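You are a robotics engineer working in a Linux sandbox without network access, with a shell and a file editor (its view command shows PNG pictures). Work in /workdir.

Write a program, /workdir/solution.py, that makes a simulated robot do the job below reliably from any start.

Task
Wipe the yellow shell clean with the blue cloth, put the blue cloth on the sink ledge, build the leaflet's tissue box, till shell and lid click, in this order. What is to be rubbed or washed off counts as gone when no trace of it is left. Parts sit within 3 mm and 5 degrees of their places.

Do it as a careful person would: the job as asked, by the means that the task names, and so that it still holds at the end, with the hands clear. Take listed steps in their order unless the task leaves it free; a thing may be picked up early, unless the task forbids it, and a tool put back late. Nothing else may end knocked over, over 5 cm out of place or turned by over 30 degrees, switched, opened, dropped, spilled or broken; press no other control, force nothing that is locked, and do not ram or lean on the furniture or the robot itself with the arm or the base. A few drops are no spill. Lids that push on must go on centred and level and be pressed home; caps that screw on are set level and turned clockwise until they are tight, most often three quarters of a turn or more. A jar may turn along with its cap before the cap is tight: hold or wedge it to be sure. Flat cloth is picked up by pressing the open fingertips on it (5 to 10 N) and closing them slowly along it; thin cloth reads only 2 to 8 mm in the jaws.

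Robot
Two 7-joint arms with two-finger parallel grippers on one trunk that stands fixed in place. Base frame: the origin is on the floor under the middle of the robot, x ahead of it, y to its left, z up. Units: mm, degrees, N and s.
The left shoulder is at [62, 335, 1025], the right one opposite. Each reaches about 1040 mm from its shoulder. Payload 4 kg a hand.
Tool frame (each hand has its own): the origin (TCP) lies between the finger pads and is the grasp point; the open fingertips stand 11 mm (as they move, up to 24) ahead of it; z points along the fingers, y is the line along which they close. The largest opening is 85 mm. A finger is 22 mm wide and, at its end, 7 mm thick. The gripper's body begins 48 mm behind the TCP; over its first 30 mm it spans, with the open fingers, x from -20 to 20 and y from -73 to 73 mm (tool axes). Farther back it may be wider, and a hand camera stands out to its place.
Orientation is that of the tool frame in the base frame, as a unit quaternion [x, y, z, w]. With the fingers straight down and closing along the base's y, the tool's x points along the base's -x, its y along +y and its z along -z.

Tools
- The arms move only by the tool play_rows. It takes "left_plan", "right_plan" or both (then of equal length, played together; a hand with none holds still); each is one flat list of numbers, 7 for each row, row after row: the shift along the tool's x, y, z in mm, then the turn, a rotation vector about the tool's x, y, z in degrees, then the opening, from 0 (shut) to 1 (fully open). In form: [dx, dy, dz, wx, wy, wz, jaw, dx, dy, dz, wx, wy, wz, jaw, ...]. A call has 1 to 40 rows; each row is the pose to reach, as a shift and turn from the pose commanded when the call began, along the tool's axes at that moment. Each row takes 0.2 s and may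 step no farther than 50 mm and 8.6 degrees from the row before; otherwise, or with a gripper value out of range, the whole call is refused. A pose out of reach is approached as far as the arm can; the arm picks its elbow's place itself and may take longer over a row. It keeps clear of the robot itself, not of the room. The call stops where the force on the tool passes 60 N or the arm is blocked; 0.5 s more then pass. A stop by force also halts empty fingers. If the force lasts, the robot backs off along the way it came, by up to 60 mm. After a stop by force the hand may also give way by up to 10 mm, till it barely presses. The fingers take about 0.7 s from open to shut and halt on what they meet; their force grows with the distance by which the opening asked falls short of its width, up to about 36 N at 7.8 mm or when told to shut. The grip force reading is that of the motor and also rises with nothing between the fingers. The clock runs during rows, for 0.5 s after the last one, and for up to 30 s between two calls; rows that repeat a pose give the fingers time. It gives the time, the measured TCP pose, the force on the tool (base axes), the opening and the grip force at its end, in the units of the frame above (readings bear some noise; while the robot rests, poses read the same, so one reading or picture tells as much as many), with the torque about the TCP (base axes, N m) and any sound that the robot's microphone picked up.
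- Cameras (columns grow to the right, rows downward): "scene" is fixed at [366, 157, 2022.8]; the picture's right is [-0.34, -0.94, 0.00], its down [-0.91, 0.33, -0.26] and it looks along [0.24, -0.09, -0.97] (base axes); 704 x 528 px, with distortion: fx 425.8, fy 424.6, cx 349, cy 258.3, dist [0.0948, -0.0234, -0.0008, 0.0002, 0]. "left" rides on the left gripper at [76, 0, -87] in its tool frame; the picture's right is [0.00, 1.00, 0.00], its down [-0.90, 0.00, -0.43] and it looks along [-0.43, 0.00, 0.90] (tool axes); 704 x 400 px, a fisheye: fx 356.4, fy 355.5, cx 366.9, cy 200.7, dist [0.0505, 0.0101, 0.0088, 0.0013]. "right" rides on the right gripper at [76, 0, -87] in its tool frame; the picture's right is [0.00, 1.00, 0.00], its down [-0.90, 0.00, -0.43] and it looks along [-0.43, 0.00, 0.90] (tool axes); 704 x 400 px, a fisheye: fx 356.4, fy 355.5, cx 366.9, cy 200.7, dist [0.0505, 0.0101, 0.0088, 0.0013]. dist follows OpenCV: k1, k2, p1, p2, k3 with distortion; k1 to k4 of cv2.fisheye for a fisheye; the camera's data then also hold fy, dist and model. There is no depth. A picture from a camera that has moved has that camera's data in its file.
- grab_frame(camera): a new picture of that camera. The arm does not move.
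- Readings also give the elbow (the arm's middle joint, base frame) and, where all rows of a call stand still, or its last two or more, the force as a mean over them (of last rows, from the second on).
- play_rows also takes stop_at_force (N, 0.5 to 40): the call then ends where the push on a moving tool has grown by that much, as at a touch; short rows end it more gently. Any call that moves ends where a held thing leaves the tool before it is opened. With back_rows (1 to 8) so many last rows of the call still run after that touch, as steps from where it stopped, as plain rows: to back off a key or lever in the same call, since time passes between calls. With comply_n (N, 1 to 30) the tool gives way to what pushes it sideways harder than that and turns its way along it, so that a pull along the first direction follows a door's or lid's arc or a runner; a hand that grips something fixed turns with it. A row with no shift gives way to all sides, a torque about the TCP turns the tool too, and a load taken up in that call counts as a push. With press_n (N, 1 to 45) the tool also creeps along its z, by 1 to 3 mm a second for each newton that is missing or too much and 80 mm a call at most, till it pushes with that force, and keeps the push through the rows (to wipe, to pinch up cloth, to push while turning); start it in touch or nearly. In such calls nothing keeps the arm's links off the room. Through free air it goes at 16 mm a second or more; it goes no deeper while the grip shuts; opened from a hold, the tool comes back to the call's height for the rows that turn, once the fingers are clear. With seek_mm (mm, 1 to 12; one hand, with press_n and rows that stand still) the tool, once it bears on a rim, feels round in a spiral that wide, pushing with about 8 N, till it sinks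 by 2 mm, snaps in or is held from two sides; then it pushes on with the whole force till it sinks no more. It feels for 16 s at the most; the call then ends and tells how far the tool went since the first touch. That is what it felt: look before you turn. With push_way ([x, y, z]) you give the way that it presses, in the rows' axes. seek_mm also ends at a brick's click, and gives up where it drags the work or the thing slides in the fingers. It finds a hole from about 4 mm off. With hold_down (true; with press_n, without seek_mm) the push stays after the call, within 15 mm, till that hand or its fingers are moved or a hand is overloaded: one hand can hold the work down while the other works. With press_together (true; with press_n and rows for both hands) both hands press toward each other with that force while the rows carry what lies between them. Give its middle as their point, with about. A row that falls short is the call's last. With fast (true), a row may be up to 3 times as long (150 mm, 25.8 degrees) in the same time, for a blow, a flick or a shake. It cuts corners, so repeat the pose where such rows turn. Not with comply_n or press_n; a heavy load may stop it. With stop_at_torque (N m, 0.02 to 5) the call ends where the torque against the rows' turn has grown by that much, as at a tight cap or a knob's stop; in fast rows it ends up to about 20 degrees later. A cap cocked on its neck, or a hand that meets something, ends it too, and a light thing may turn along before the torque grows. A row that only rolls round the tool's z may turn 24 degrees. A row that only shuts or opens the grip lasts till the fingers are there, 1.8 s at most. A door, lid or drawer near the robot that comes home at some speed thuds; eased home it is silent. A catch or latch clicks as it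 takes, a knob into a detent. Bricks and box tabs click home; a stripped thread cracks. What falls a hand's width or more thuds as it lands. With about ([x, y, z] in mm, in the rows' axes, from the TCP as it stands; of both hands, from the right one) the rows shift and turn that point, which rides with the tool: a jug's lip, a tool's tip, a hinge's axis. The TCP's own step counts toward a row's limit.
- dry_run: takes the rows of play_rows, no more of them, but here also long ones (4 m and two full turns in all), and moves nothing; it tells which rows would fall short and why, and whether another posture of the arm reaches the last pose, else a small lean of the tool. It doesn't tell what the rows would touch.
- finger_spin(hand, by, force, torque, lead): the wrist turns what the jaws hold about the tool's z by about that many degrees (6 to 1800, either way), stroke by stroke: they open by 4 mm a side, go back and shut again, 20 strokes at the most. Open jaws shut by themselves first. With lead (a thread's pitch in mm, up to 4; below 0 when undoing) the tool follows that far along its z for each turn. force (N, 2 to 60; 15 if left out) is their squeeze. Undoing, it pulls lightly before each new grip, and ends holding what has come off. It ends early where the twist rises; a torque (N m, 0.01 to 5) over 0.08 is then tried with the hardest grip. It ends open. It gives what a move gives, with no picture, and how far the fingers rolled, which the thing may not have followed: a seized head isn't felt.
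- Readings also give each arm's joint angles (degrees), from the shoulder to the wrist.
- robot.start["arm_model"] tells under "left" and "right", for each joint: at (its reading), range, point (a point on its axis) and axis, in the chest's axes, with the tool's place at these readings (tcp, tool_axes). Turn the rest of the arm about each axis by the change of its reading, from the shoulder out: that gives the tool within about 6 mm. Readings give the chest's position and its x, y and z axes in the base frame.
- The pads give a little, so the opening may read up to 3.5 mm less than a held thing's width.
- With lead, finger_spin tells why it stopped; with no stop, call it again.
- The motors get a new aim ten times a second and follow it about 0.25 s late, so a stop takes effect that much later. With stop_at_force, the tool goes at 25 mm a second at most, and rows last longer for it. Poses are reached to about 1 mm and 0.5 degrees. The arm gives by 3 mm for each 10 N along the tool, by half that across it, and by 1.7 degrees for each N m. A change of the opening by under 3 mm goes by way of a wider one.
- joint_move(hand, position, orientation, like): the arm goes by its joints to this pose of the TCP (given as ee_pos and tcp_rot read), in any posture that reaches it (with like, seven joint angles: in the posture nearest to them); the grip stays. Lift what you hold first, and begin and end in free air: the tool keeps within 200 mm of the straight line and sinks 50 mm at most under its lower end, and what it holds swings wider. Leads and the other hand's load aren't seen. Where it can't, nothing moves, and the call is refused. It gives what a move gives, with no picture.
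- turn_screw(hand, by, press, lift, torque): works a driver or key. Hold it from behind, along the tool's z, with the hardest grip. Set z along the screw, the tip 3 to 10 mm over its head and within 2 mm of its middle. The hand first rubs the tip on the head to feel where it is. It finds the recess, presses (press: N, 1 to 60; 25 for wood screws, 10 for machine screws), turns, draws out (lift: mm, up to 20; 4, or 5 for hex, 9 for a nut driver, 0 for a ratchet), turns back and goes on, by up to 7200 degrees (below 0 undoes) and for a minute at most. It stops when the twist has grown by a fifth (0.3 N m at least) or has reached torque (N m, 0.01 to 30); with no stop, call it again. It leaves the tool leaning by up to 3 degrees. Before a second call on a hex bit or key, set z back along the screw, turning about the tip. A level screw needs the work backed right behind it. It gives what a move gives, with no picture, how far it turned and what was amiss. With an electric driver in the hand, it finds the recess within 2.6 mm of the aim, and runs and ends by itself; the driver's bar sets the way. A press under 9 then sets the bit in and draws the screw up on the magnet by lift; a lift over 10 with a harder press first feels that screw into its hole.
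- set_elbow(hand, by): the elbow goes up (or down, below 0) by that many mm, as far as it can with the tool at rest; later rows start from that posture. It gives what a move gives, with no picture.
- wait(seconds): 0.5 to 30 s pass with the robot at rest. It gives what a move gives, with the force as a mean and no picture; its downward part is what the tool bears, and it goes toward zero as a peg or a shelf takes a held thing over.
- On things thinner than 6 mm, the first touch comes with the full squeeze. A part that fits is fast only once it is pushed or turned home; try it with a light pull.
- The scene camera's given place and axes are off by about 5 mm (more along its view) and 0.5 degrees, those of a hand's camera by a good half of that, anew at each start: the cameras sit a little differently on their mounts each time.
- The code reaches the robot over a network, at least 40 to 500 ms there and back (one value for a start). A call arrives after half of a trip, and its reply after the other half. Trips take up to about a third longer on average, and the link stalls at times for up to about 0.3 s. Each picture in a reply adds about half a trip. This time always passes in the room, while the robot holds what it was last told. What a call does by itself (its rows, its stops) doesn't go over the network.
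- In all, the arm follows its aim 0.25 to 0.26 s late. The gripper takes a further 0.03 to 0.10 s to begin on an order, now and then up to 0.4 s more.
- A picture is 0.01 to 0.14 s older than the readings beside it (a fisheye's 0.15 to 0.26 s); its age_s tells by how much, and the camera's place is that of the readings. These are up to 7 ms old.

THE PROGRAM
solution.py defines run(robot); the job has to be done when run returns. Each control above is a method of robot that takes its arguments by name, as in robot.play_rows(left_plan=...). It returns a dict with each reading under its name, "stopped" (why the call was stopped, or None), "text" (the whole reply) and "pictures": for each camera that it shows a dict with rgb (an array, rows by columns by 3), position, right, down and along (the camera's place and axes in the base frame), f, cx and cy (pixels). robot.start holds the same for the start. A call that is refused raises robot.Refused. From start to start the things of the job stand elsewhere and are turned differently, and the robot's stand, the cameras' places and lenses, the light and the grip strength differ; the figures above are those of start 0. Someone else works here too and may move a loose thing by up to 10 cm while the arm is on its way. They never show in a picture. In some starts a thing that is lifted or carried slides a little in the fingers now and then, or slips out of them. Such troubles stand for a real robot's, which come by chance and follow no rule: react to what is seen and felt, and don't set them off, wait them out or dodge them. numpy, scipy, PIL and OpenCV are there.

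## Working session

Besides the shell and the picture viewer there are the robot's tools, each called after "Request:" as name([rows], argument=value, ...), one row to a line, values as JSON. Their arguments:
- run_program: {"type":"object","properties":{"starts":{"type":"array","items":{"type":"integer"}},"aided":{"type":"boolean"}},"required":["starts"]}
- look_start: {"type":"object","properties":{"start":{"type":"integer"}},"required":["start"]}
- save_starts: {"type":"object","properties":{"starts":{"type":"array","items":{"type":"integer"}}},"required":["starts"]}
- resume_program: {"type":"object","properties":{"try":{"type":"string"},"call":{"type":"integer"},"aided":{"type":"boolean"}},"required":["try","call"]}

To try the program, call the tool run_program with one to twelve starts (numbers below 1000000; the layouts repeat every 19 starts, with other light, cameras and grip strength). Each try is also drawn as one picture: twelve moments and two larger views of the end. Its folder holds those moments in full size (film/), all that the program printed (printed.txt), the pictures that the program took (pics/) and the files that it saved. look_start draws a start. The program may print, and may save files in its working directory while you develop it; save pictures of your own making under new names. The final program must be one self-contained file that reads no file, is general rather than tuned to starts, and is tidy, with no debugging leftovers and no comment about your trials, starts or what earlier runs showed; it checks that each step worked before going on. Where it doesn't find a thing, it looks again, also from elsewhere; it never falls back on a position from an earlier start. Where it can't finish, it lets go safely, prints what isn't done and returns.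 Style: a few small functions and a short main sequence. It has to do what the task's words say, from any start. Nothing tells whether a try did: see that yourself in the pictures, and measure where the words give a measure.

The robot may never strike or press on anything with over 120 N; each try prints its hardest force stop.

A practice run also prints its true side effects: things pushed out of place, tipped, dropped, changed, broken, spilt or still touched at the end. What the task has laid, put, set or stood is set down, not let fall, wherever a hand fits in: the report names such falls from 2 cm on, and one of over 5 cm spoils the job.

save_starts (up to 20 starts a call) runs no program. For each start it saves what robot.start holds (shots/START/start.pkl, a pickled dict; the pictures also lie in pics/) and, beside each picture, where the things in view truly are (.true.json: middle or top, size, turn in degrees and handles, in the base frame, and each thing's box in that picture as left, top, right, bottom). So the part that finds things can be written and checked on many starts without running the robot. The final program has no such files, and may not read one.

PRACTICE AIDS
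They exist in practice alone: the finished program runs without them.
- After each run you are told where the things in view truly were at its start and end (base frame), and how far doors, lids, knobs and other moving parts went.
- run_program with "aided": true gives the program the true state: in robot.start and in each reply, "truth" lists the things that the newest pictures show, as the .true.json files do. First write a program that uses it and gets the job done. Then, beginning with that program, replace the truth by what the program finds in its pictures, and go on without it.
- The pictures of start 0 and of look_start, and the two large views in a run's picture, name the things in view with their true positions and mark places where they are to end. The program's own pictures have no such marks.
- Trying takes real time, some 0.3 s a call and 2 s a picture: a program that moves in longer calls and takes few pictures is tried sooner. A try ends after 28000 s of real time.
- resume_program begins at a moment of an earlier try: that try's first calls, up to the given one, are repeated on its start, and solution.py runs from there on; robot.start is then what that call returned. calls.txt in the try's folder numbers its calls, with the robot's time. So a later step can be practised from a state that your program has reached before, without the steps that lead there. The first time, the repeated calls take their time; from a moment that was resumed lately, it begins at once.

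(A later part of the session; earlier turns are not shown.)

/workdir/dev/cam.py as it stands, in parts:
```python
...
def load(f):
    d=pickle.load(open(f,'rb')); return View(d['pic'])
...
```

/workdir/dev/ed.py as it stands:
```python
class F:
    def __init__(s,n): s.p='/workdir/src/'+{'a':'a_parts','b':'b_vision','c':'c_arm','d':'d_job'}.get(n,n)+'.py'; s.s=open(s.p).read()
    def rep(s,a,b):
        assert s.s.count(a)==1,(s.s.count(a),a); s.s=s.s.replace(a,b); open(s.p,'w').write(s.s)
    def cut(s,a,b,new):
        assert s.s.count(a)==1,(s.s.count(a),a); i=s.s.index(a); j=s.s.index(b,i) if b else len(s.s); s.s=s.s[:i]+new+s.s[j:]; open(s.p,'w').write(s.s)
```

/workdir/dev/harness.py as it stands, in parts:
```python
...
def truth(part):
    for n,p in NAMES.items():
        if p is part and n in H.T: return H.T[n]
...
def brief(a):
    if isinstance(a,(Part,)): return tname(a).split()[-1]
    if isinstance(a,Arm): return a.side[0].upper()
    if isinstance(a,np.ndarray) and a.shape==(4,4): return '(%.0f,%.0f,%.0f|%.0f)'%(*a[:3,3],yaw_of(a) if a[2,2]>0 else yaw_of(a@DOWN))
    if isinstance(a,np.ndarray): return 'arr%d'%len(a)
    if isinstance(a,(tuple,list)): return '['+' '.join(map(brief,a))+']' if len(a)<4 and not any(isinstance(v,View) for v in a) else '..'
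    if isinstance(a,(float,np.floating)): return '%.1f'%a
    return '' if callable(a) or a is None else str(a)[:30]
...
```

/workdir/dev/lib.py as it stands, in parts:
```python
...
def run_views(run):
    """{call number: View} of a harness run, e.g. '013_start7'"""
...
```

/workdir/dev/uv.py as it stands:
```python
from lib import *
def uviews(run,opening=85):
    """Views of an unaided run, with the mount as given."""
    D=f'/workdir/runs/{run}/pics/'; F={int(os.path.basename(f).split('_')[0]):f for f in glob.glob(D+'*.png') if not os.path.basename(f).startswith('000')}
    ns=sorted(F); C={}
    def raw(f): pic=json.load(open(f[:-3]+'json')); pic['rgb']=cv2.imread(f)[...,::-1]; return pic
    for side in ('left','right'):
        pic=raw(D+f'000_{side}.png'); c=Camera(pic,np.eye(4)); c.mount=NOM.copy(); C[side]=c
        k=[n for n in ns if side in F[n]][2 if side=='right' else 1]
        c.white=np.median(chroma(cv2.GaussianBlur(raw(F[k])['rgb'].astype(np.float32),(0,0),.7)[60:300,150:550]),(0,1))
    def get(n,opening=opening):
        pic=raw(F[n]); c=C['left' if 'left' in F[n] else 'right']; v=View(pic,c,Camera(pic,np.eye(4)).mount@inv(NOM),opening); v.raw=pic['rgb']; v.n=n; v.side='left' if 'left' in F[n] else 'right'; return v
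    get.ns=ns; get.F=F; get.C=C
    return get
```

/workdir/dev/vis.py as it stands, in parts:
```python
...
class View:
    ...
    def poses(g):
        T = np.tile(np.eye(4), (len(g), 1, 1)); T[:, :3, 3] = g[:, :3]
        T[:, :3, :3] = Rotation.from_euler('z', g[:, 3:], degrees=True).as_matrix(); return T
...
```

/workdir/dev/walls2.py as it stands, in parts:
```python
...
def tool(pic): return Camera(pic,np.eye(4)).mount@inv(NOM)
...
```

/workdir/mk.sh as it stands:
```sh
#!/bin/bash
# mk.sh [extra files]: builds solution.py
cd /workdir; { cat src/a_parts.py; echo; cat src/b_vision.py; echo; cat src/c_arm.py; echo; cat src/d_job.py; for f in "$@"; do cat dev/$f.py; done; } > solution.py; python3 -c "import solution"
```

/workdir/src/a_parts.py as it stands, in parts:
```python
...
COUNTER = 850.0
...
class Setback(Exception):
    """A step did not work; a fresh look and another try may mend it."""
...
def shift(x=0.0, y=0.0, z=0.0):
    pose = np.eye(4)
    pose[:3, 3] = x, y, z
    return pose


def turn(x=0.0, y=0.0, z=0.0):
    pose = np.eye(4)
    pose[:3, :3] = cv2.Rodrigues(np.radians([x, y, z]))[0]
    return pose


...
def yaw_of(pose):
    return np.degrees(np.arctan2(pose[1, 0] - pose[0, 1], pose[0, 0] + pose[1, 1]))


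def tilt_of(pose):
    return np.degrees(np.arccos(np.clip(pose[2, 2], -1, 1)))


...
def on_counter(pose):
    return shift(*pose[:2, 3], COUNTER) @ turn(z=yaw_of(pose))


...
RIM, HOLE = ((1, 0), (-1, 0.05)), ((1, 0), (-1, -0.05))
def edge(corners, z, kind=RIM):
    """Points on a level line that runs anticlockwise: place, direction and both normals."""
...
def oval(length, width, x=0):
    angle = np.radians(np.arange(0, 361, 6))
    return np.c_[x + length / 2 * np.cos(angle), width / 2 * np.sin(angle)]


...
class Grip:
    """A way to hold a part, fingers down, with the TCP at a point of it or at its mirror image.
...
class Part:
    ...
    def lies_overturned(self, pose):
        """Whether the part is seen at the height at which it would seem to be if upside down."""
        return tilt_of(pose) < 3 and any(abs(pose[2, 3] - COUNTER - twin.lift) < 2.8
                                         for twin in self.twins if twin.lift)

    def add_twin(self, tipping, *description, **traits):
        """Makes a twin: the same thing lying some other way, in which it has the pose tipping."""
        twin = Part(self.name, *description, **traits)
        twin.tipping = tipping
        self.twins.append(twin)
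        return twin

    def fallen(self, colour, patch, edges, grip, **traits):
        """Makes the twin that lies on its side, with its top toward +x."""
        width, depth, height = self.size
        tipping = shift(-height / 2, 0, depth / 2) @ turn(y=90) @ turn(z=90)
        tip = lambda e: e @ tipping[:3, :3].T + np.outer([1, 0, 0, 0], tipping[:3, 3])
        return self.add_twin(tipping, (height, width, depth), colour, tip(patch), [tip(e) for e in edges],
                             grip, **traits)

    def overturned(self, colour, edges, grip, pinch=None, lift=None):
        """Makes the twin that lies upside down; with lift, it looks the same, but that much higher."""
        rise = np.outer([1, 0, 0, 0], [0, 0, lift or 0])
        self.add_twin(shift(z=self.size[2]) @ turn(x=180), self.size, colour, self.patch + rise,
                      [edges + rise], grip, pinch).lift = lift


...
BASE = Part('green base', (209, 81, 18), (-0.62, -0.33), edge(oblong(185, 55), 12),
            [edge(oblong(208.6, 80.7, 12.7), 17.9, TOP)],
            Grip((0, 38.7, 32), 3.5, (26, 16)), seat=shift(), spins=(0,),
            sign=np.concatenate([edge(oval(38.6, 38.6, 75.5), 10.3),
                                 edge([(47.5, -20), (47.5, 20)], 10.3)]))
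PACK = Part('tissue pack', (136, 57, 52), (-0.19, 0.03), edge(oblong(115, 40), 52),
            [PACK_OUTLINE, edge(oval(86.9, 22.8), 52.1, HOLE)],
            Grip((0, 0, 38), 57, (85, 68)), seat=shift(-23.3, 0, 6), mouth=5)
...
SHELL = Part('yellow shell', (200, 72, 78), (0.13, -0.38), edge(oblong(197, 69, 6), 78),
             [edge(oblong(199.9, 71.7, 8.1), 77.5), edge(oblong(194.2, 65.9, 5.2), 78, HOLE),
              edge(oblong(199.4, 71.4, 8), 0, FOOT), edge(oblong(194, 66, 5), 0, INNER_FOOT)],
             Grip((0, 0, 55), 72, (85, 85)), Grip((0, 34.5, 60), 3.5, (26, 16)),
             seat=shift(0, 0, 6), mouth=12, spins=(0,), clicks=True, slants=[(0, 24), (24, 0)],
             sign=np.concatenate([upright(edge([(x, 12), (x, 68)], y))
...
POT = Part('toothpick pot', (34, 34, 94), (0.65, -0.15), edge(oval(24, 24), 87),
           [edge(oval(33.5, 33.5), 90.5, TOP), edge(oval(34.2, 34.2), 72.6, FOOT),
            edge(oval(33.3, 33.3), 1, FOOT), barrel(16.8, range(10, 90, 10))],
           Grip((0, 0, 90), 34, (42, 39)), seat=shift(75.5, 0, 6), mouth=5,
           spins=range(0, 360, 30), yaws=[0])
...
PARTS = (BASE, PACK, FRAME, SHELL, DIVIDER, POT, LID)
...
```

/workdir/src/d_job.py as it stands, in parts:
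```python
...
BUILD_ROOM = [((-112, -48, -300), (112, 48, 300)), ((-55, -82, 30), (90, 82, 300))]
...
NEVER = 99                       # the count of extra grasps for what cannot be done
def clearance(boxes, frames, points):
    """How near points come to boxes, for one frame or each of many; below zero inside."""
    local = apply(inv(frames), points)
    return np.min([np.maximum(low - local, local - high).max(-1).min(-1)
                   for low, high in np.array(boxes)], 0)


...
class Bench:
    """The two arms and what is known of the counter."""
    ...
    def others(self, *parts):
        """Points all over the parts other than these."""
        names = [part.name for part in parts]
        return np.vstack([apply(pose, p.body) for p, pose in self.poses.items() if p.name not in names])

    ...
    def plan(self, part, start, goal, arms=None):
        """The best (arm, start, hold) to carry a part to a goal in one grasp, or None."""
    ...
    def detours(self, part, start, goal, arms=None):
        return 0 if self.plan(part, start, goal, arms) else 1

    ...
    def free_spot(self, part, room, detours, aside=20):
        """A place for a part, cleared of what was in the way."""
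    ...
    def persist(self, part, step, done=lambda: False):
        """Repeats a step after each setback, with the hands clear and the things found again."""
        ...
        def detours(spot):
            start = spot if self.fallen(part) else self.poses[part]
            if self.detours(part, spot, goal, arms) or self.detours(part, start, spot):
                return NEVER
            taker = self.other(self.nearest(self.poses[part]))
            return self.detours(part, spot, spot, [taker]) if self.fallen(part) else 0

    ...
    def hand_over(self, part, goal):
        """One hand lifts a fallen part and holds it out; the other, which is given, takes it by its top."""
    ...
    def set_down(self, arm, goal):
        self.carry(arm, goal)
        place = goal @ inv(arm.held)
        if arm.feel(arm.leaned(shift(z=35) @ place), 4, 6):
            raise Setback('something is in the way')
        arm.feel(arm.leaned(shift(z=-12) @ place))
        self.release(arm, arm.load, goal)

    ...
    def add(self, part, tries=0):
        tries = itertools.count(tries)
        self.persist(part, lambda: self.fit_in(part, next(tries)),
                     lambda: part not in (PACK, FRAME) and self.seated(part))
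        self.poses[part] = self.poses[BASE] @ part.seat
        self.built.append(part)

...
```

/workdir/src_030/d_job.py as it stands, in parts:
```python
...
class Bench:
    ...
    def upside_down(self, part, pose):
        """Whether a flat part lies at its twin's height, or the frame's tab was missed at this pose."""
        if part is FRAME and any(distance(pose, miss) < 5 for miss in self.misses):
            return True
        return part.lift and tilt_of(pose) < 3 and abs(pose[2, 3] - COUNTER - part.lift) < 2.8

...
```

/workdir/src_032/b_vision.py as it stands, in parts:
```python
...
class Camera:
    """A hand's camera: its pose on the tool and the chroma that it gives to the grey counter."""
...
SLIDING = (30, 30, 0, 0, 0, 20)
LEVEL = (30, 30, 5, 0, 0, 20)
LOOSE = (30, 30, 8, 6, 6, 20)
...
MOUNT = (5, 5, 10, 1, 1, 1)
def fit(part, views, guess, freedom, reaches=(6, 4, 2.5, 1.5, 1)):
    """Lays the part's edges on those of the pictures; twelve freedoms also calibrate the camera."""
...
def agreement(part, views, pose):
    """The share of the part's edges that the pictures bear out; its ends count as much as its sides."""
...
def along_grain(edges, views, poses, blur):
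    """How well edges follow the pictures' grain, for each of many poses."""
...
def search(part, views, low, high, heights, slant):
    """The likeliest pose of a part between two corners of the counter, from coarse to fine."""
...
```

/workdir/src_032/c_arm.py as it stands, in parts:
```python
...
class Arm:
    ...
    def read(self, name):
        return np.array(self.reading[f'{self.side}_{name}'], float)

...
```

View /workdir/v/a.png

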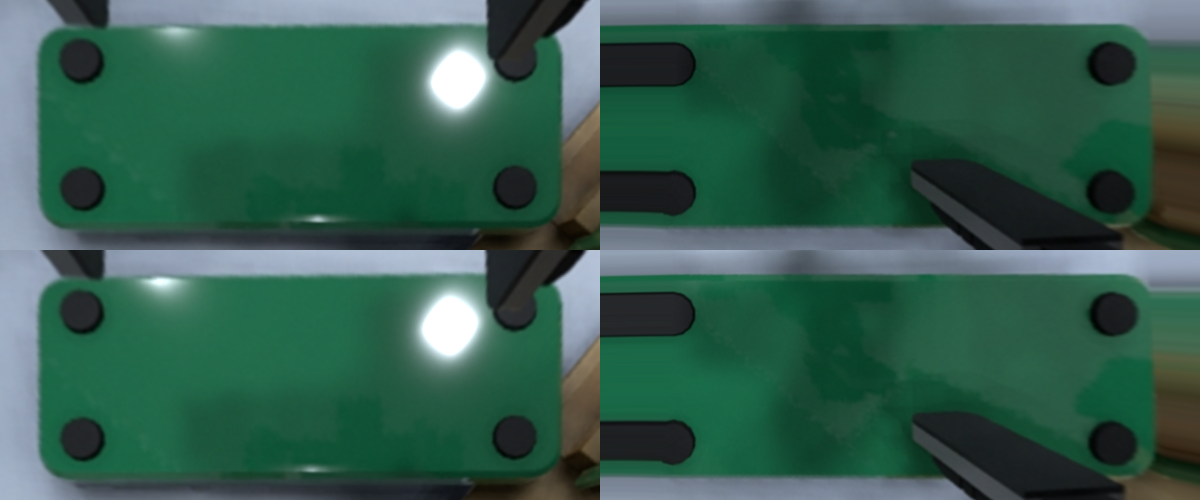

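```bash
cd /workdir/dev; cat > e39.py <<'E'
from ed import F
a=F('a')
a.cut('''    def lies_overturned(self, pose):''','''    def add_twin(''','')
a.rep('''PACK_OUTLINE = edge(''','''BASE_FEET = np.concatenate([edge(oval(16.4, 16.4, x) + (0, y), 21, HOLE)
                            for x in (-86.5, 86.5) for y in (-25.3, 25.3)])
PACK_OUTLINE = edge(''')
a.rep('''PACK.overturned(''','''BASE.overturned(BASE.colour, np.concatenate([BASE.edges, BASE_FEET]),
                Grip((48, 0, 16), 80.5, (85, 85)), lift=-3)
PACK.overturned(''')
b=F('b')
b.rep('''    depth = cv2.distanceTransform(np.uint8(blue > max(blue.max() / 2, 0.12)), cv2.DIST_L2, 5)
''','''    blue = cv2.morphologyEx(blue, cv2.MORPH_CLOSE, np.ones((9, 9)))      # bridges the stains
    depth = cv2.distanceTransform(np.uint8(blue > max(blue.max() / 2.5, 0.1)), cv2.DIST_L2, 5)
''')
b.rep('''def oriented(part''','''def upside_down(part, views, pose):
    """Whether the base shows its feet, or another part is seen at the height that it has when overturned."""
    if part is BASE:
        return along_grain(BASE_FEET, views, pose[None], 3)[0] > 0.25
    return tilt_of(pose) < 3 and any(abs(pose[2, 3] - COUNTER - twin.lift) < 2.8
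                                     for twin in part.twins if twin.lift)


def oriented(part''')
d=F('d')
d.rep('''            if part.lies_overturned(pose):
                self.overturned[part.name] = pose
                raise Setback('it lies upside down')
''','')
d.rep('''        if part is POT:
            pose = pose @ turn(z=yaw_of(guess) - yaw_of(pose))
        self.poses[part] = oriented(part, views, pose)
''','''        if part is POT:
            pose = pose @ turn(z=yaw_of(guess) - yaw_of(pose))
        self.poses[part] = oriented(part, views, pose)
        if upside_down(part, views, pose):
            self.overturned[part.name] = pose
            raise Setback('it lies upside down')
''')
d.rep('''        if clearance(BUILD_ROOM, box, self.others(BASE)) > 3 and detours(box) < 2:
''','''        if not self.fallen(BASE) and clearance(BUILD_ROOM, box, self.others(BASE)) > 3 and detours(box) < 2:
''')
d.rep('''        hull = part.size * (0.5, 0.5, 0)
        room = np.min([clearance([(-hull, hull + (0, 0, 300))], tools @ arm.held, things),
''','''        half = part.size[:2] / 2
        sag = 20 if part is SHELL else 0      # it is held deep enough to slide that much more and stay held
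        room = np.min([clearance([((*-half, -sag), (*half, 300))], tools @ arm.held, things),
''')
E
python3 e39.py; cat >> uv.py <<'E'
def calibrated(run):
    V=uviews(run); T={n:Camera(json.load(open(V.F[n][:-3]+'json')),np.eye(4)).mount@inv(NOM) for n in V.ns[:24]}
    L=[n for n in V.ns if 'left' in V.F[n]][2:7]; R=[n for n in V.ns if 'right' in V.F[n] and n>L[-1]][:5]
    for ns in L,R:
        vs=[V(n) for n in ns]; mid=np.mean([(v.tool@NOM@shift(z=240))[:2,3] for v in vs],0); P=on_counter(search(SHELL,vs[2:3],mid-60,mid+60,[COUNTER],np.eye(4)))
        P=fit(SHELL,vs,P,SLIDING+MOUNT,(14,10,7,5,3,2,1.5,1,1)); V.ok=min(agreement(SHELL,[v],P) for v in vs)
    return V
E
cat > t14.py <<'E'
from uv import *
V=calibrated('033_start139'); print(V.ok); tw=BASE.twins[0]
for ns in (257,261),(304,308),(326,329),(332,335),(403,407),(444,447),(464,467),(499,502),(222,225):
    vs=[V(n) for n in ns]; P=search(BASE,vs,np.array([690,20]),np.array([800,150]),[COUNTER,COUNTER+5],np.eye(4))
    Q=fit(tw,vs,P@shift(z=3),LOOSE)
    print(ns,P[:3,3].round(1),round(yaw_of(P),1),round(tilt_of(P),1),[round(agreement(BASE,[v],P),2) for v in vs],'feet',[along_grain(BASE_FEET,vs,P[None],b)[0].round(2) for b in (2,3,5)],'twin',(Q@np.r_[0,0,9,1])[:3].round(1),round(tilt_of(Q),1),[round(agreement(tw,[v],Q),2) for v in vs])
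import re
out=[]
for f in sorted(glob.glob('/workdir/runs/0[23][901]*/log.txt')):
    run=f.split('/')[-2]; ns=[int(m.group(1)) for m in re.finditer(r'#(\d+) += locate base ',open(f).read())]
    try: W=run_views(run)
    except Exception as e: continue
    for n in ns:
        ks=[k for k in W if k<=n][-2:]; vs=[W[k] for k in ks]; P=fit(BASE,vs,fit(BASE,vs[:1],vs[-1].poses[BASE],SLIDING,(10,6,4,2.5,1.5)),LEVEL)
        out.append([along_grain(BASE_FEET,vs,P[None],b)[0] for b in (2,3,5)])
print(len(out),np.max(out,0),np.mean(out,0))
E
OMP_NUM_THREADS=1 timeout 300 python3 t14.py
```

```text
0.7868499857723674
(257, 261) [734.2  94.5 851.2] 131.6 2.8 [np.float64(0.93), np.float64(0.84)] feet [np.float64(0.54), np.float64(0.54), np.float64(0.46)] twin [734.3  94.3 862.9] 2.5 [np.float64(0.83), np.float64(0.77)]
(304, 308) [738.3  95.8 851.1] 129.8 2.8 [np.float64(0.93), np.float64(0.83)] feet [np.float64(0.54), np.float64(0.54), np.float64(0.46)] twin [738.4  95.5 862.8] 2.6 [np.float64(0.83), np.float64(0.71)]
(326, 329) [741.5  96.7 851.3] 128.5 2.9 [np.float64(0.91), np.float64(0.81)] feet [np.float64(0.53), np.float64(0.54), np.float64(0.46)] twin [741.6  96.4 863.1] 2.6 [np.float64(0.83), np.float64(0.74)]
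(332, 335) [741.   96.9 851.3] 128.3 2.5 [np.float64(0.89), np.float64(0.7)] feet [np.float64(0.55), np.float64(0.55), np.float64(0.47)] twin [741.3  96.5 863.2] 2.4 [np.float64(0.83), np.float64(0.62)]
(403, 407) [745.5  97.5 851. ] 127.1 2.9 [np.float64(0.93), np.float64(0.73)] feet [np.float64(0.55), np.float64(0.54), np.float64(0.46)] twin [745.3  97.1 862.7] 2.5 [np.float64(0.83), np.float64(0.66)]
(444, 447) [745.4  97.5 850.9] 127.1 2.6 [np.float64(0.91), np.float64(0.79)] feet [np.float64(0.55), np.float64(0.54), np.float64(0.46)] twin [745.2  97.3 862.7] 2.3 [np.float64(0.83), np.float64(0.76)]
(464, 467) [746.3  97.5 850.9] 126.8 2.4 [np.float64(0.9), np.float64(0.6)] feet [np.float64(0.56), np.float64(0.56), np.float64(0.47)] twin [746.3  97.2 862.9] 2.3 [np.float64(0.81), np.float64(0.63)]
(499, 502) [746.3  97.9 851.5] 126.9 2.1 [np.float64(0.91), np.float64(0.94)] feet [np.float64(0.57), np.float64(0.51), np.float64(0.32)] twin [746.4  97.4 863.3] 2.1 [np.float64(0.72), np.float64(0.78)]
(222, 225) [731.7  53.7 850.9] 162.0 0.8 [np.float64(0.92), np.float64(0.49)] feet [np.float64(0.08), np.float64(0.08), np.float64(0.08)] twin [731.8  53.8 862.9] 0.8 [np.float64(0.74), np.float64(0.43)]
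80 [0.13256434 0.13562435 0.12985148] [0.08652172 0.09233057 0.09437414]
```

```bash
cd /workdir; sed -i 's/pose\[None\], 3)\[0\] > 0.25/pose[None], 3)[0] > 0.3/' src/b_vision.py; cat dev/nowipe.py; cat > dev/flip.py <<'E'

# ---- injector 6: the base is laid upside down before the build, which ends after the shell
def build(b):
    tw=BASE.twins[0]; goal=on_counter(b.poses[BASE])
    if not b.plan(tw,goal,goal) or clearance(tw.room,goal,b.others(BASE))<0: goal=b.free_spot(BASE,tw.room,lambda s:NEVER*b.detours(tw,s,s))
    def flip():
        tw.twins=[BASE]; BASE.tipping=tw.tipping
        try: b.set_down(b.hand_over(tw,goal),goal)
        finally: tw.twins=[]; BASE.tipping=np.eye(4)
        b.poses[BASE]=b.poses.pop(tw)
    b.persist(BASE,flip); x=truth(BASE); P('LANDED',x['centre'],'tilt',x['tilt'])
    b.persist(BASE,b.place_base); b.built.append(BASE); x=truth(BASE); P('RESULT base',x['centre'],'tilt',x['tilt'])
    for p in PARTS[1:4]: b.add(p); P('RESULT',brief(p),rel(p))
Bench.build=build
E
./mk.sh harness nowipe flip; awk 'length>108{print FILENAME": "FNR": "length}' src/*.py
```

```text
Bench.wipe_shell=Bench.cloth_to_ledge=lambda self:None
src/b_vision.py: 211: 109
```

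Request:
run_program(starts=[139,136,135,133], aided=true)

```text
start 139: the program ran to its end; ended at 674 s after 346 calls; force stops 0; side effects: none; picture: runs/034_start139/film.png
truly, at the start (base frame, mm): blue cloth middle [594.0, -553.0, 856.0], its own corners [[545.0, -440.0, 851.0], [547.0, -458.0, 860.0], [561.0, -443.0, 857.0], [559.0, -448.0, 855.0]], 27% lying open; yellow shell middle [671.0, -224.0, 889.0], turned -164.0 degrees; sink ledge top [587.0, -585.0, 850.0], turned -90.0 degrees; green box base middle [733.0, 55.0, 859.0], turned 162.0 degrees; slim tissue pack middle [810.0, 340.0, 884.0], turned -90.0 degrees; steel press frame middle [610.0, 340.0, 880.0], turned -90.0 degrees; green divider middle [665.0, 213.0, 894.0], turned -90.0 degrees; toothpick pot middle [665.0, -357.0, 897.0], turned -80.0 degrees; quilted lid middle [708.0, 340.0, 879.0], turned -90.0 degrees; pine parts board middle [710.0, 305.0, 861.0], turned -90.0 degrees
truly, at the end (base frame, mm): blue cloth middle [594.0, -553.0, 856.0], its own corners [[545.0, -440.0, 851.0], [547.0, -458.0, 860.0], [561.0, -443.0, 857.0], [559.0, -448.0, 855.0]], 27% lying open; yellow shell middle [597.0, 0.0, 895.0], turned 90.0 degrees; sink ledge top [587.0, -585.0, 850.0], turned -90.0 degrees; green box base middle [597.0, 0.0, 859.0], turned 90.0 degrees; slim tissue pack middle [597.0, -24.0, 882.0], turned 90.0 degrees; steel press frame middle [597.0, -24.0, 916.0], turned 90.0 degrees; green divider middle [665.0, 213.0, 894.0], turned -90.0 degrees; toothpick pot middle [665.0, -357.0, 897.0], turned -80.0 degrees; quilted lid middle [708.0, 340.0, 879.0], turned -90.0 degrees; pine parts board middle [710.0, 305.0, 861.0], turned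 -90.0 degrees
truly, parts that move: towel dispenser cover turns from 0 (shut) to 80 (open) degrees: 0 at the start, 0 to 0 on the way, 0 at the end; soap pump slides from 0 (shut) to 14 (open) mm: -0 at the start, -0 to -0 on the way, -0 at the end
green base: it lies upside down; trying again
green base: it is out of reach; trying again

start 136: the program ran to its end; ended at 622 s after 338 calls; force stops 0; side effects: none; picture: runs/034_start136/film.png
truly, at the start (base frame, mm): blue cloth middle [394.0, -453.0, 856.0], its own corners [[345.0, -340.0, 851.0], [347.0, -358.0, 860.0], [361.0, -343.0, 857.0], [359.0, -348.0, 855.0]], 27% lying open; yellow shell middle [405.0, -165.0, 889.0], turned -72.0 degrees; sink ledge top [387.0, -485.0, 850.0], turned -90.0 degrees; green box base middle [609.0, -106.0, 859.0], turned -6.0 degrees; slim tissue pack middle [614.0, 298.0, 884.0], turned 6.0 degrees; steel press frame middle [410.0, 440.0, 880.0], turned -90.0 degrees; green divider middle [465.0, 313.0, 894.0], turned -90.0 degrees; toothpick pot middle [618.0, -10.0, 897.0], turned -28.0 degrees; quilted lid middle [508.0, 440.0, 879.0], turned -90.0 degrees; pine parts board middle [510.0, 405.0, 861.0], turned -90.0 degrees
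truly, at the end (base frame, mm): blue cloth middle [394.0, -453.0, 856.0], its own corners [[345.0, -340.0, 851.0], [347.0, -358.0, 860.0], [361.0, -343.0, 857.0], [359.0, -348.0, 855.0]], 27% lying open; yellow shell middle [476.0, 36.0, 895.0], turned 120.0 degrees; sink ledge top [387.0, -485.0, 850.0], turned -90.0 degrees; green box base middle [476.0, 36.0, 859.0], turned 120.0 degrees; slim tissue pack middle [487.0, 15.0, 882.0], turned -60.0 degrees; steel press frame middle [488.0, 15.0, 916.0], turned 120.0 degrees; green divider middle [465.0, 313.0, 894.0], turned -90.0 degrees; toothpick pot middle [618.0, -10.0, 897.0], turned -28.0 degrees; quilted lid middle [508.0, 440.0, 879.0], turned -90.0 degrees; pine parts board middle [510.0, 405.0, 861.0], turned -90.0 degrees; sponge middle [705.0, 445.0, 866.0]; sink plug middle [660.0, 580.0, 873.0], turned -90.0 degrees
truly, parts that move: towel dispenser cover turns from 0 (shut) to 80 (open) degrees: 0 at the start, 0 to 0 on the way, 0 at the end; soap pump slides from 0 (shut) to 14 (open) mm: -0 at the start, -0 to -0 on the way, -0 at the end
green base: it lies upside down; trying again
green base: it is not where it was; trying again
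green base: it is not where it was; trying again

start 135: the program ran to its end; ended at 948 s after 406 calls; force stops 0; side effects: none; picture: runs/034_start135/film.png
truly, at the start (base frame, mm): blue cloth middle [444.0, -503.0, 856.0], its own corners [[395.0, -390.0, 851.0], [397.0, -408.0, 860.0], [411.0, -393.0, 857.0], [409.0, -398.0, 855.0]], 27% lying open; yellow shell middle [493.0, -199.0, 889.0], turned 94.0 degrees; sink ledge top [437.0, -535.0, 850.0], turned -90.0 degrees; green box base middle [737.0, -251.0, 859.0], turned 64.0 degrees; slim tissue pack middle [535.0, 71.0, 876.0], turned 125.0 degrees; steel press frame middle [447.0, 333.0, 880.0], turned -90.0 degrees; green divider middle [502.0, 206.0, 894.0], turned -90.0 degrees; toothpick pot middle [594.0, -80.0, 897.0], turned -123.0 degrees; quilted lid middle [545.0, 333.0, 879.0], turned -90.0 degrees; pine parts board middle [547.0, 298.0, 861.0], turned -90.0 degrees
truly, at the end (base frame, mm): blue cloth middle [444.0, -503.0, 856.0], its own corners [[395.0, -390.0, 851.0], [397.0, -408.0, 860.0], [411.0, -393.0, 857.0], [409.0, -398.0, 855.0]], 27% lying open; yellow shell middle [517.0, 27.0, 895.0], turned 15.0 degrees; sink ledge top [437.0, -535.0, 850.0], turned -90.0 degrees; green box base middle [517.0, 27.0, 859.0], turned 15.0 degrees; slim tissue pack middle [493.0, 21.0, 882.0], turned 15.0 degrees; steel press frame middle [494.0, 22.0, 916.0], turned 15.0 degrees; green divider middle [502.0, 206.0, 894.0], turned -90.0 degrees; toothpick pot middle [594.0, -80.0, 897.0], turned -123.0 degrees; quilted lid middle [545.0, 333.0, 879.0], turned -90.0 degrees; pine parts board middle [547.0, 298.0, 861.0], turned -90.0 degrees; sink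 plug middle [710.0, 530.0, 873.0], turned -90.0 degrees
green base: it lies upside down; trying again
green base: it slipped out of the fingers; trying again
green base: it lies upside down; trying again

start 133: the program ran to its end; ended at 535 s after 280 calls; force stops 0; side effects: none; picture: runs/034_start133/film.png
truly, at the start (base frame, mm): blue cloth middle [544.0, -503.0, 856.0], its own corners [[495.0, -390.0, 851.0], [497.0, -408.0, 860.0], [511.0, -393.0, 857.0], [509.0, -398.0, 855.0]], 27% lying open; yellow shell middle [713.0, -266.0, 889.0], turned -162.0 degrees; sink ledge top [537.0, -535.0, 850.0], turned -90.0 degrees; green box base middle [759.0, -96.0, 859.0], turned 157.0 degrees; slim tissue pack middle [676.0, 114.0, 876.0], turned -15.0 degrees; steel press frame middle [550.0, 381.0, 880.0], turned -89.0 degrees; green divider middle [607.0, 255.0, 894.0], turned -89.0 degrees; toothpick pot middle [555.0, -155.0, 897.0], turned -89.0 degrees; quilted lid middle [648.0, 383.0, 879.0], turned -89.0 degrees; pine parts board middle [650.0, 348.0, 861.0], turned -89.0 degrees; sink plug middle [810.0, 530.0, 873.0], turned -90.0 degrees; dish brush middle [815.0, 715.0, 870.0], turned -85.0 degrees
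truly, at the end (base frame, mm): blue cloth middle [544.0, -503.0, 856.0], its own corners [[495.0, -390.0, 851.0], [497.0, -408.0, 860.0], [511.0, -393.0, 857.0], [509.0, -398.0, 855.0]], 27% lying open; yellow shell middle [607.0, -3.0, 895.0], turned 180.0 degrees; sink ledge top [537.0, -535.0, 850.0], turned -90.0 degrees; green box base middle [607.0, -3.0, 859.0], turned 180.0 degrees; slim tissue pack middle [630.0, -3.0, 882.0], turned 0.0 degrees; steel press frame middle [629.0, -3.0, 916.0], turned -180.0 degrees; green divider middle [607.0, 255.0, 894.0], turned -89.0 degrees; toothpick pot middle [555.0, -155.0, 897.0], turned -89.0 degrees; quilted lid middle [648.0, 383.0, 879.0], turned -89.0 degrees; pine parts board middle [650.0, 348.0, 861.0], turned -89.0 degrees
green base: it lies upside down; trying again
```

```bash
cd /workdir; for s in 136 139; do echo == $s; awk '/LANDED/{f=1} f' runs/034_start$s/log.txt | grep -v "= feel\|= press" | awk '/RESULT base/{print; exit} {print}' | cut -c1-165 | head -48; done; echo; grep -h "shell\|SLID" runs/034_start13[35]/log.txt | tail -14 | cut -c1-150
```

```text
== 136
 216.0 #102  LANDED [491.0, 64.0, 859.0] tilt 180
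 216.0 #102  place_base
 227.8 #108   !! Setback locate it lies upside down w [85.5, 85.3]
 227.8 #108  let_go
 227.8 #108  find base (491,64,847|60)
 237.5 #114    = spot base_ True derr [-0.3  0.3 -0.4] (491,64,850|60) tilt 0.0/180 ag [0.96]
 237.5 #114  place_base
 237.5 #114   bring base (475,51,850|105)
 237.5 #114    hand_over base (475,51,850|105)
 249.4 #120     !! Setback locate it is not where it was w [85.5, 85.3]
 249.4 #120  let_go
 249.4 #120  find pack (614,298,860|5)
 258.3 #126    = spot pack True err [-0.1 -0.1  0.5] yaw -0.5 tilt 0.0/0 ag [0.97]
 258.3 #126  find shell (405,-165,850|-72)
 269.4 #133    = spot shell True err [ 0.  -0.3  0.1] yaw 0.4 tilt 0.0/0 ag [0.92]
 269.4 #133  find pot (618,-10,852|-13)
 278.4 #139    = spot pot True err [-0.2 -0.3  0.9] yaw 0.0 tilt 0.0/0 ag [0.86]
 278.4 #139  find base (491,64,850|60)
 294.7 #146    = spot base_ True derr [-0.1  0.5 -0.4] (491,64,850|60) tilt 0.0/180 ag [0.96]
 294.7 #146  place_base
 294.7 #146   bring base (475,36,850|120)
 294.7 #146    hand_over base (475,36,850|120)
 306.8 #152     !! Setback locate it is not where it was w [85.5, 85.3]
 306.8 #152  let_go
 306.8 #152  find base (491,64,850|60)
 316.1 #158    = spot base_ True derr [-0.2  0.6 -0.8] (491,65,849|60) tilt 0.0/180 ag [0.95]
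 316.1 #158  place_base
 316.1 #158   bring base (475,36,850|120)
 316.1 #158    hand_over base (475,36,850|120)
 328.1 #164      = locate base_ derr [-0.6 -0.1 -0.6] (490,64,849|60) tilt 0.0/180 ag [0.79, 0.54]
 341.9 #174      = grasp L w 80.7 lean 0
 343.5 #175        ~MOVED base [491.0, 64.0, 859.0] -> [491.0, 64.0, 888.0] yaw -120.0 -120.0 tilt 180 tcp [515. 105. 894.]
 350.5 #176        ~MOVED base [491.0, 64.0, 888.0] -> [559.0, 10.0, 1082.0] yaw -120.0 -176.0 tilt 90 tcp [ 559.   16. 1129.]
 351.9 #178      = check_hold derr [-0.1 -3.1 -1.4] (559,-2,1081|90) tilt 92.0/90 ag 0.61
 380.3 #195      = grasp R w 3.8 lean 88
 395.4 #200     = check_hold err [ 0.9 -0.5  2.8] yaw -0.0 tilt 0.3/3 ag 0.61
 402.6 #201       ~SLID base [-0.3 -0.6  5.5] tilt 5 tcp (442,17,917|120) w 3.8
 405.2 #202       ~SLID base [ 0.7  1.3 -3.4] tilt 0 tcp (442,17,886|120) w 3.8
 425.2 #212    = locate base err [-0.4  0.7  0.8] yaw -0.1 tilt 0.0/0 ag [0.91, 0.92]
 425.2 #212  RESULT base [476.0, 36.0, 859.0] tilt 0
== 139
 228.4 #103  LANDED [735.0, 55.0, 859.0] tilt 180
 228.4 #103  place_base
 228.4 #103   bring base (597,-1,850|90)
 242.6 #109    !! Setback locate it lies upside down w [85.0, 85.1]
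 242.6 #109  let_go
 242.6 #109  find base (734,55,846|162)
 251.0 #115    = spot base_ True derr [-0.4 -0.5 -0.3] (735,54,850|-18) tilt 0.0/180 ag [0.97]
 251.0 #115  place_base
 251.0 #115   bring base (597,-1,850|90)
 251.0 #115    hand_over base (597,-1,850|90)
 266.4 #121      = locate base_ derr [-0.6 -0.6 -0.4] (734,54,850|162) tilt 0.0/180 ag [0.77, 0.85]
 282.5 #132      = grasp L w 80.5 lean 0
 284.2 #133        ~MOVED base [735.0, 54.0, 859.0] -> [735.0, 55.0, 887.0] yaw -18.0 -18.0 tilt 180 tcp [689.  70. 894.]
 290.4 #134        ~MOVED base [735.0, 55.0, 887.0] -> [690.0, 8.0, 1082.0] yaw -18.0 -52.0 tilt 90 tcp [ 690.   15. 1130.]
 291.9 #136      = check_hold derr [-0.7 -1.3 -0.3] (689,-2,1082|90) tilt 91.0/90 ag 0.76
 305.6 #142      = grasp R w 3.9 lean 89
 317.2 #147     = check_hold err [ 0.1 -0.1  1.6] yaw -179.8 tilt 0.3/1 ag 0.76
 348.6 #159    = locate base err [ 0.3 -0.3  1. ] yaw 0.1 tilt 0.0/0 ag [0.89, 0.92]
 348.6 #159   !! Setback place_base it is out of reach w [85.0, 85.1]
 348.6 #159  let_go
 348.6 #159  find pack (810,340,858|90)
 358.7 #165    = spot pack True err [ 0.6 -1.1  0.4] yaw -0.0 tilt 0.0/0 ag [0.93]
 358.7 #165  find shell (671,-224,850|-164)
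 372.2 #172    = spot shell True err [0.  0.1 0.3] yaw 0.3 tilt 0.0/0 ag [0.87]
 372.2 #172  find pot (665,-356,851|-4)
 382.4 #178    = spot pot True err [-1.3  0.   0.8] yaw 0.0 tilt 0.0/0 ag [0.83]
 382.4 #178  find base (597,-1,851|-90)
 392.7 #184    = spot base True err [ 0.  -0.5 -0. ] yaw 0.1 tilt 0.0/0 ag [0.96]
 392.7 #184  place_base
 392.7 #184   bring base (597,-1,850|90)
 405.9 #190     = locate base err [ 0.1 -0.2  0.8] yaw 0.1 tilt 0.0/0 ag [0.93, 0.86]
 424.8 #203     = grasp R w 3.7 lean 0
 432.5 #205     = check_hold err [0.4 0.1 1.4] yaw 0.1 tilt 0.4/1 ag 0.86
 457.4 #217    = locate base err [-0.3 -0.3  1. ] yaw -0.5 tilt 0.0/0 ag [0.93, 0.92]
 457.4 #217  RESULT base [597.0, 0.0, 859.0] tilt 0

  40.4 #18   = spot shell True err [ 0.2  4.9 -3.8] yaw 0.4 tilt 0.0/0 ag [0.66]
 459.6 #240  fit_in shell 0
 487.0 #253    = locate shell err [0.5 0.3 0.3] yaw 0.3 tilt 0.0/0 ag [0.82, 0.87]
 530.7 #279  RESULT shell true off seat [0. 0. 0.] yaw 0 tilt 0
 535.2 #280  END shell true off seat [0. 0. 0.] yaw 0 tilt 0
  44.2 #18   = spot shell True err [-1.8  1.6  0.1] yaw 0.1 tilt 0.0/0 ag [0.65]
 441.0 #179  find shell (493,-199,850|94)
 453.3 #185    = spot shell True err [-0.2  0.1  0.1] yaw 0.1 tilt 0.0/0 ag [0.84]
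 865.0 #368  fit_in shell 0
 894.3 #381    = locate shell err [-0.7 -0.   0.2] yaw 0.1 tilt 0.0/0 ag [0.88, 0.85]
 943.3 #405  RESULT shell true off seat [0. 0. 0.] yaw 0 tilt 0
 948.0 #406  END shell true off seat [0. 0. 0.] yaw 0 tilt 0
```

```bash
cd /workdir/dev; cat > e40.py <<'E'
from ed import F
b=F('b')
b.rep('"""Whether the base shows its feet, or another part is seen at the height that it has when overturned."""','"""Whether the base shows its feet, or another part stands at the height that it has overturned."""')
d=F('d')
d.rep('''< (0.4 if part is BASE else 0.45):''','''< (0.4 if part.name == BASE.name else 0.45):''')
E
python3 e40.py; cd ..; ./mk.sh; awk 'length>108{print FILENAME": "FNR": "length}' src/*.py; grep -c "harness\|injector\|open(\|pickle" solution.py; grep -n "lies_overturned\|WHITE" solution.py; cp -r src src_035; tail -16 solution.py
```

```text
0


def run(robot):
    bench = Bench(robot)
    steps = [('finding the things', bench.survey), ('wiping the shell', bench.wipe_shell),
             ('putting the cloth on the ledge', bench.cloth_to_ledge), ('building the box', bench.build)]
    try:
        while steps:
            steps[0][1]()
            steps.pop(0)
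    except Exception as reason:
        print(f'Stopped: {reason}. Not done: {", ".join(name for name, _ in steps)}.')
    with contextlib.suppress(Setback, robot.Refused):
        bench.let_go()
        for arm in bench.arms:
            arm.park()
```

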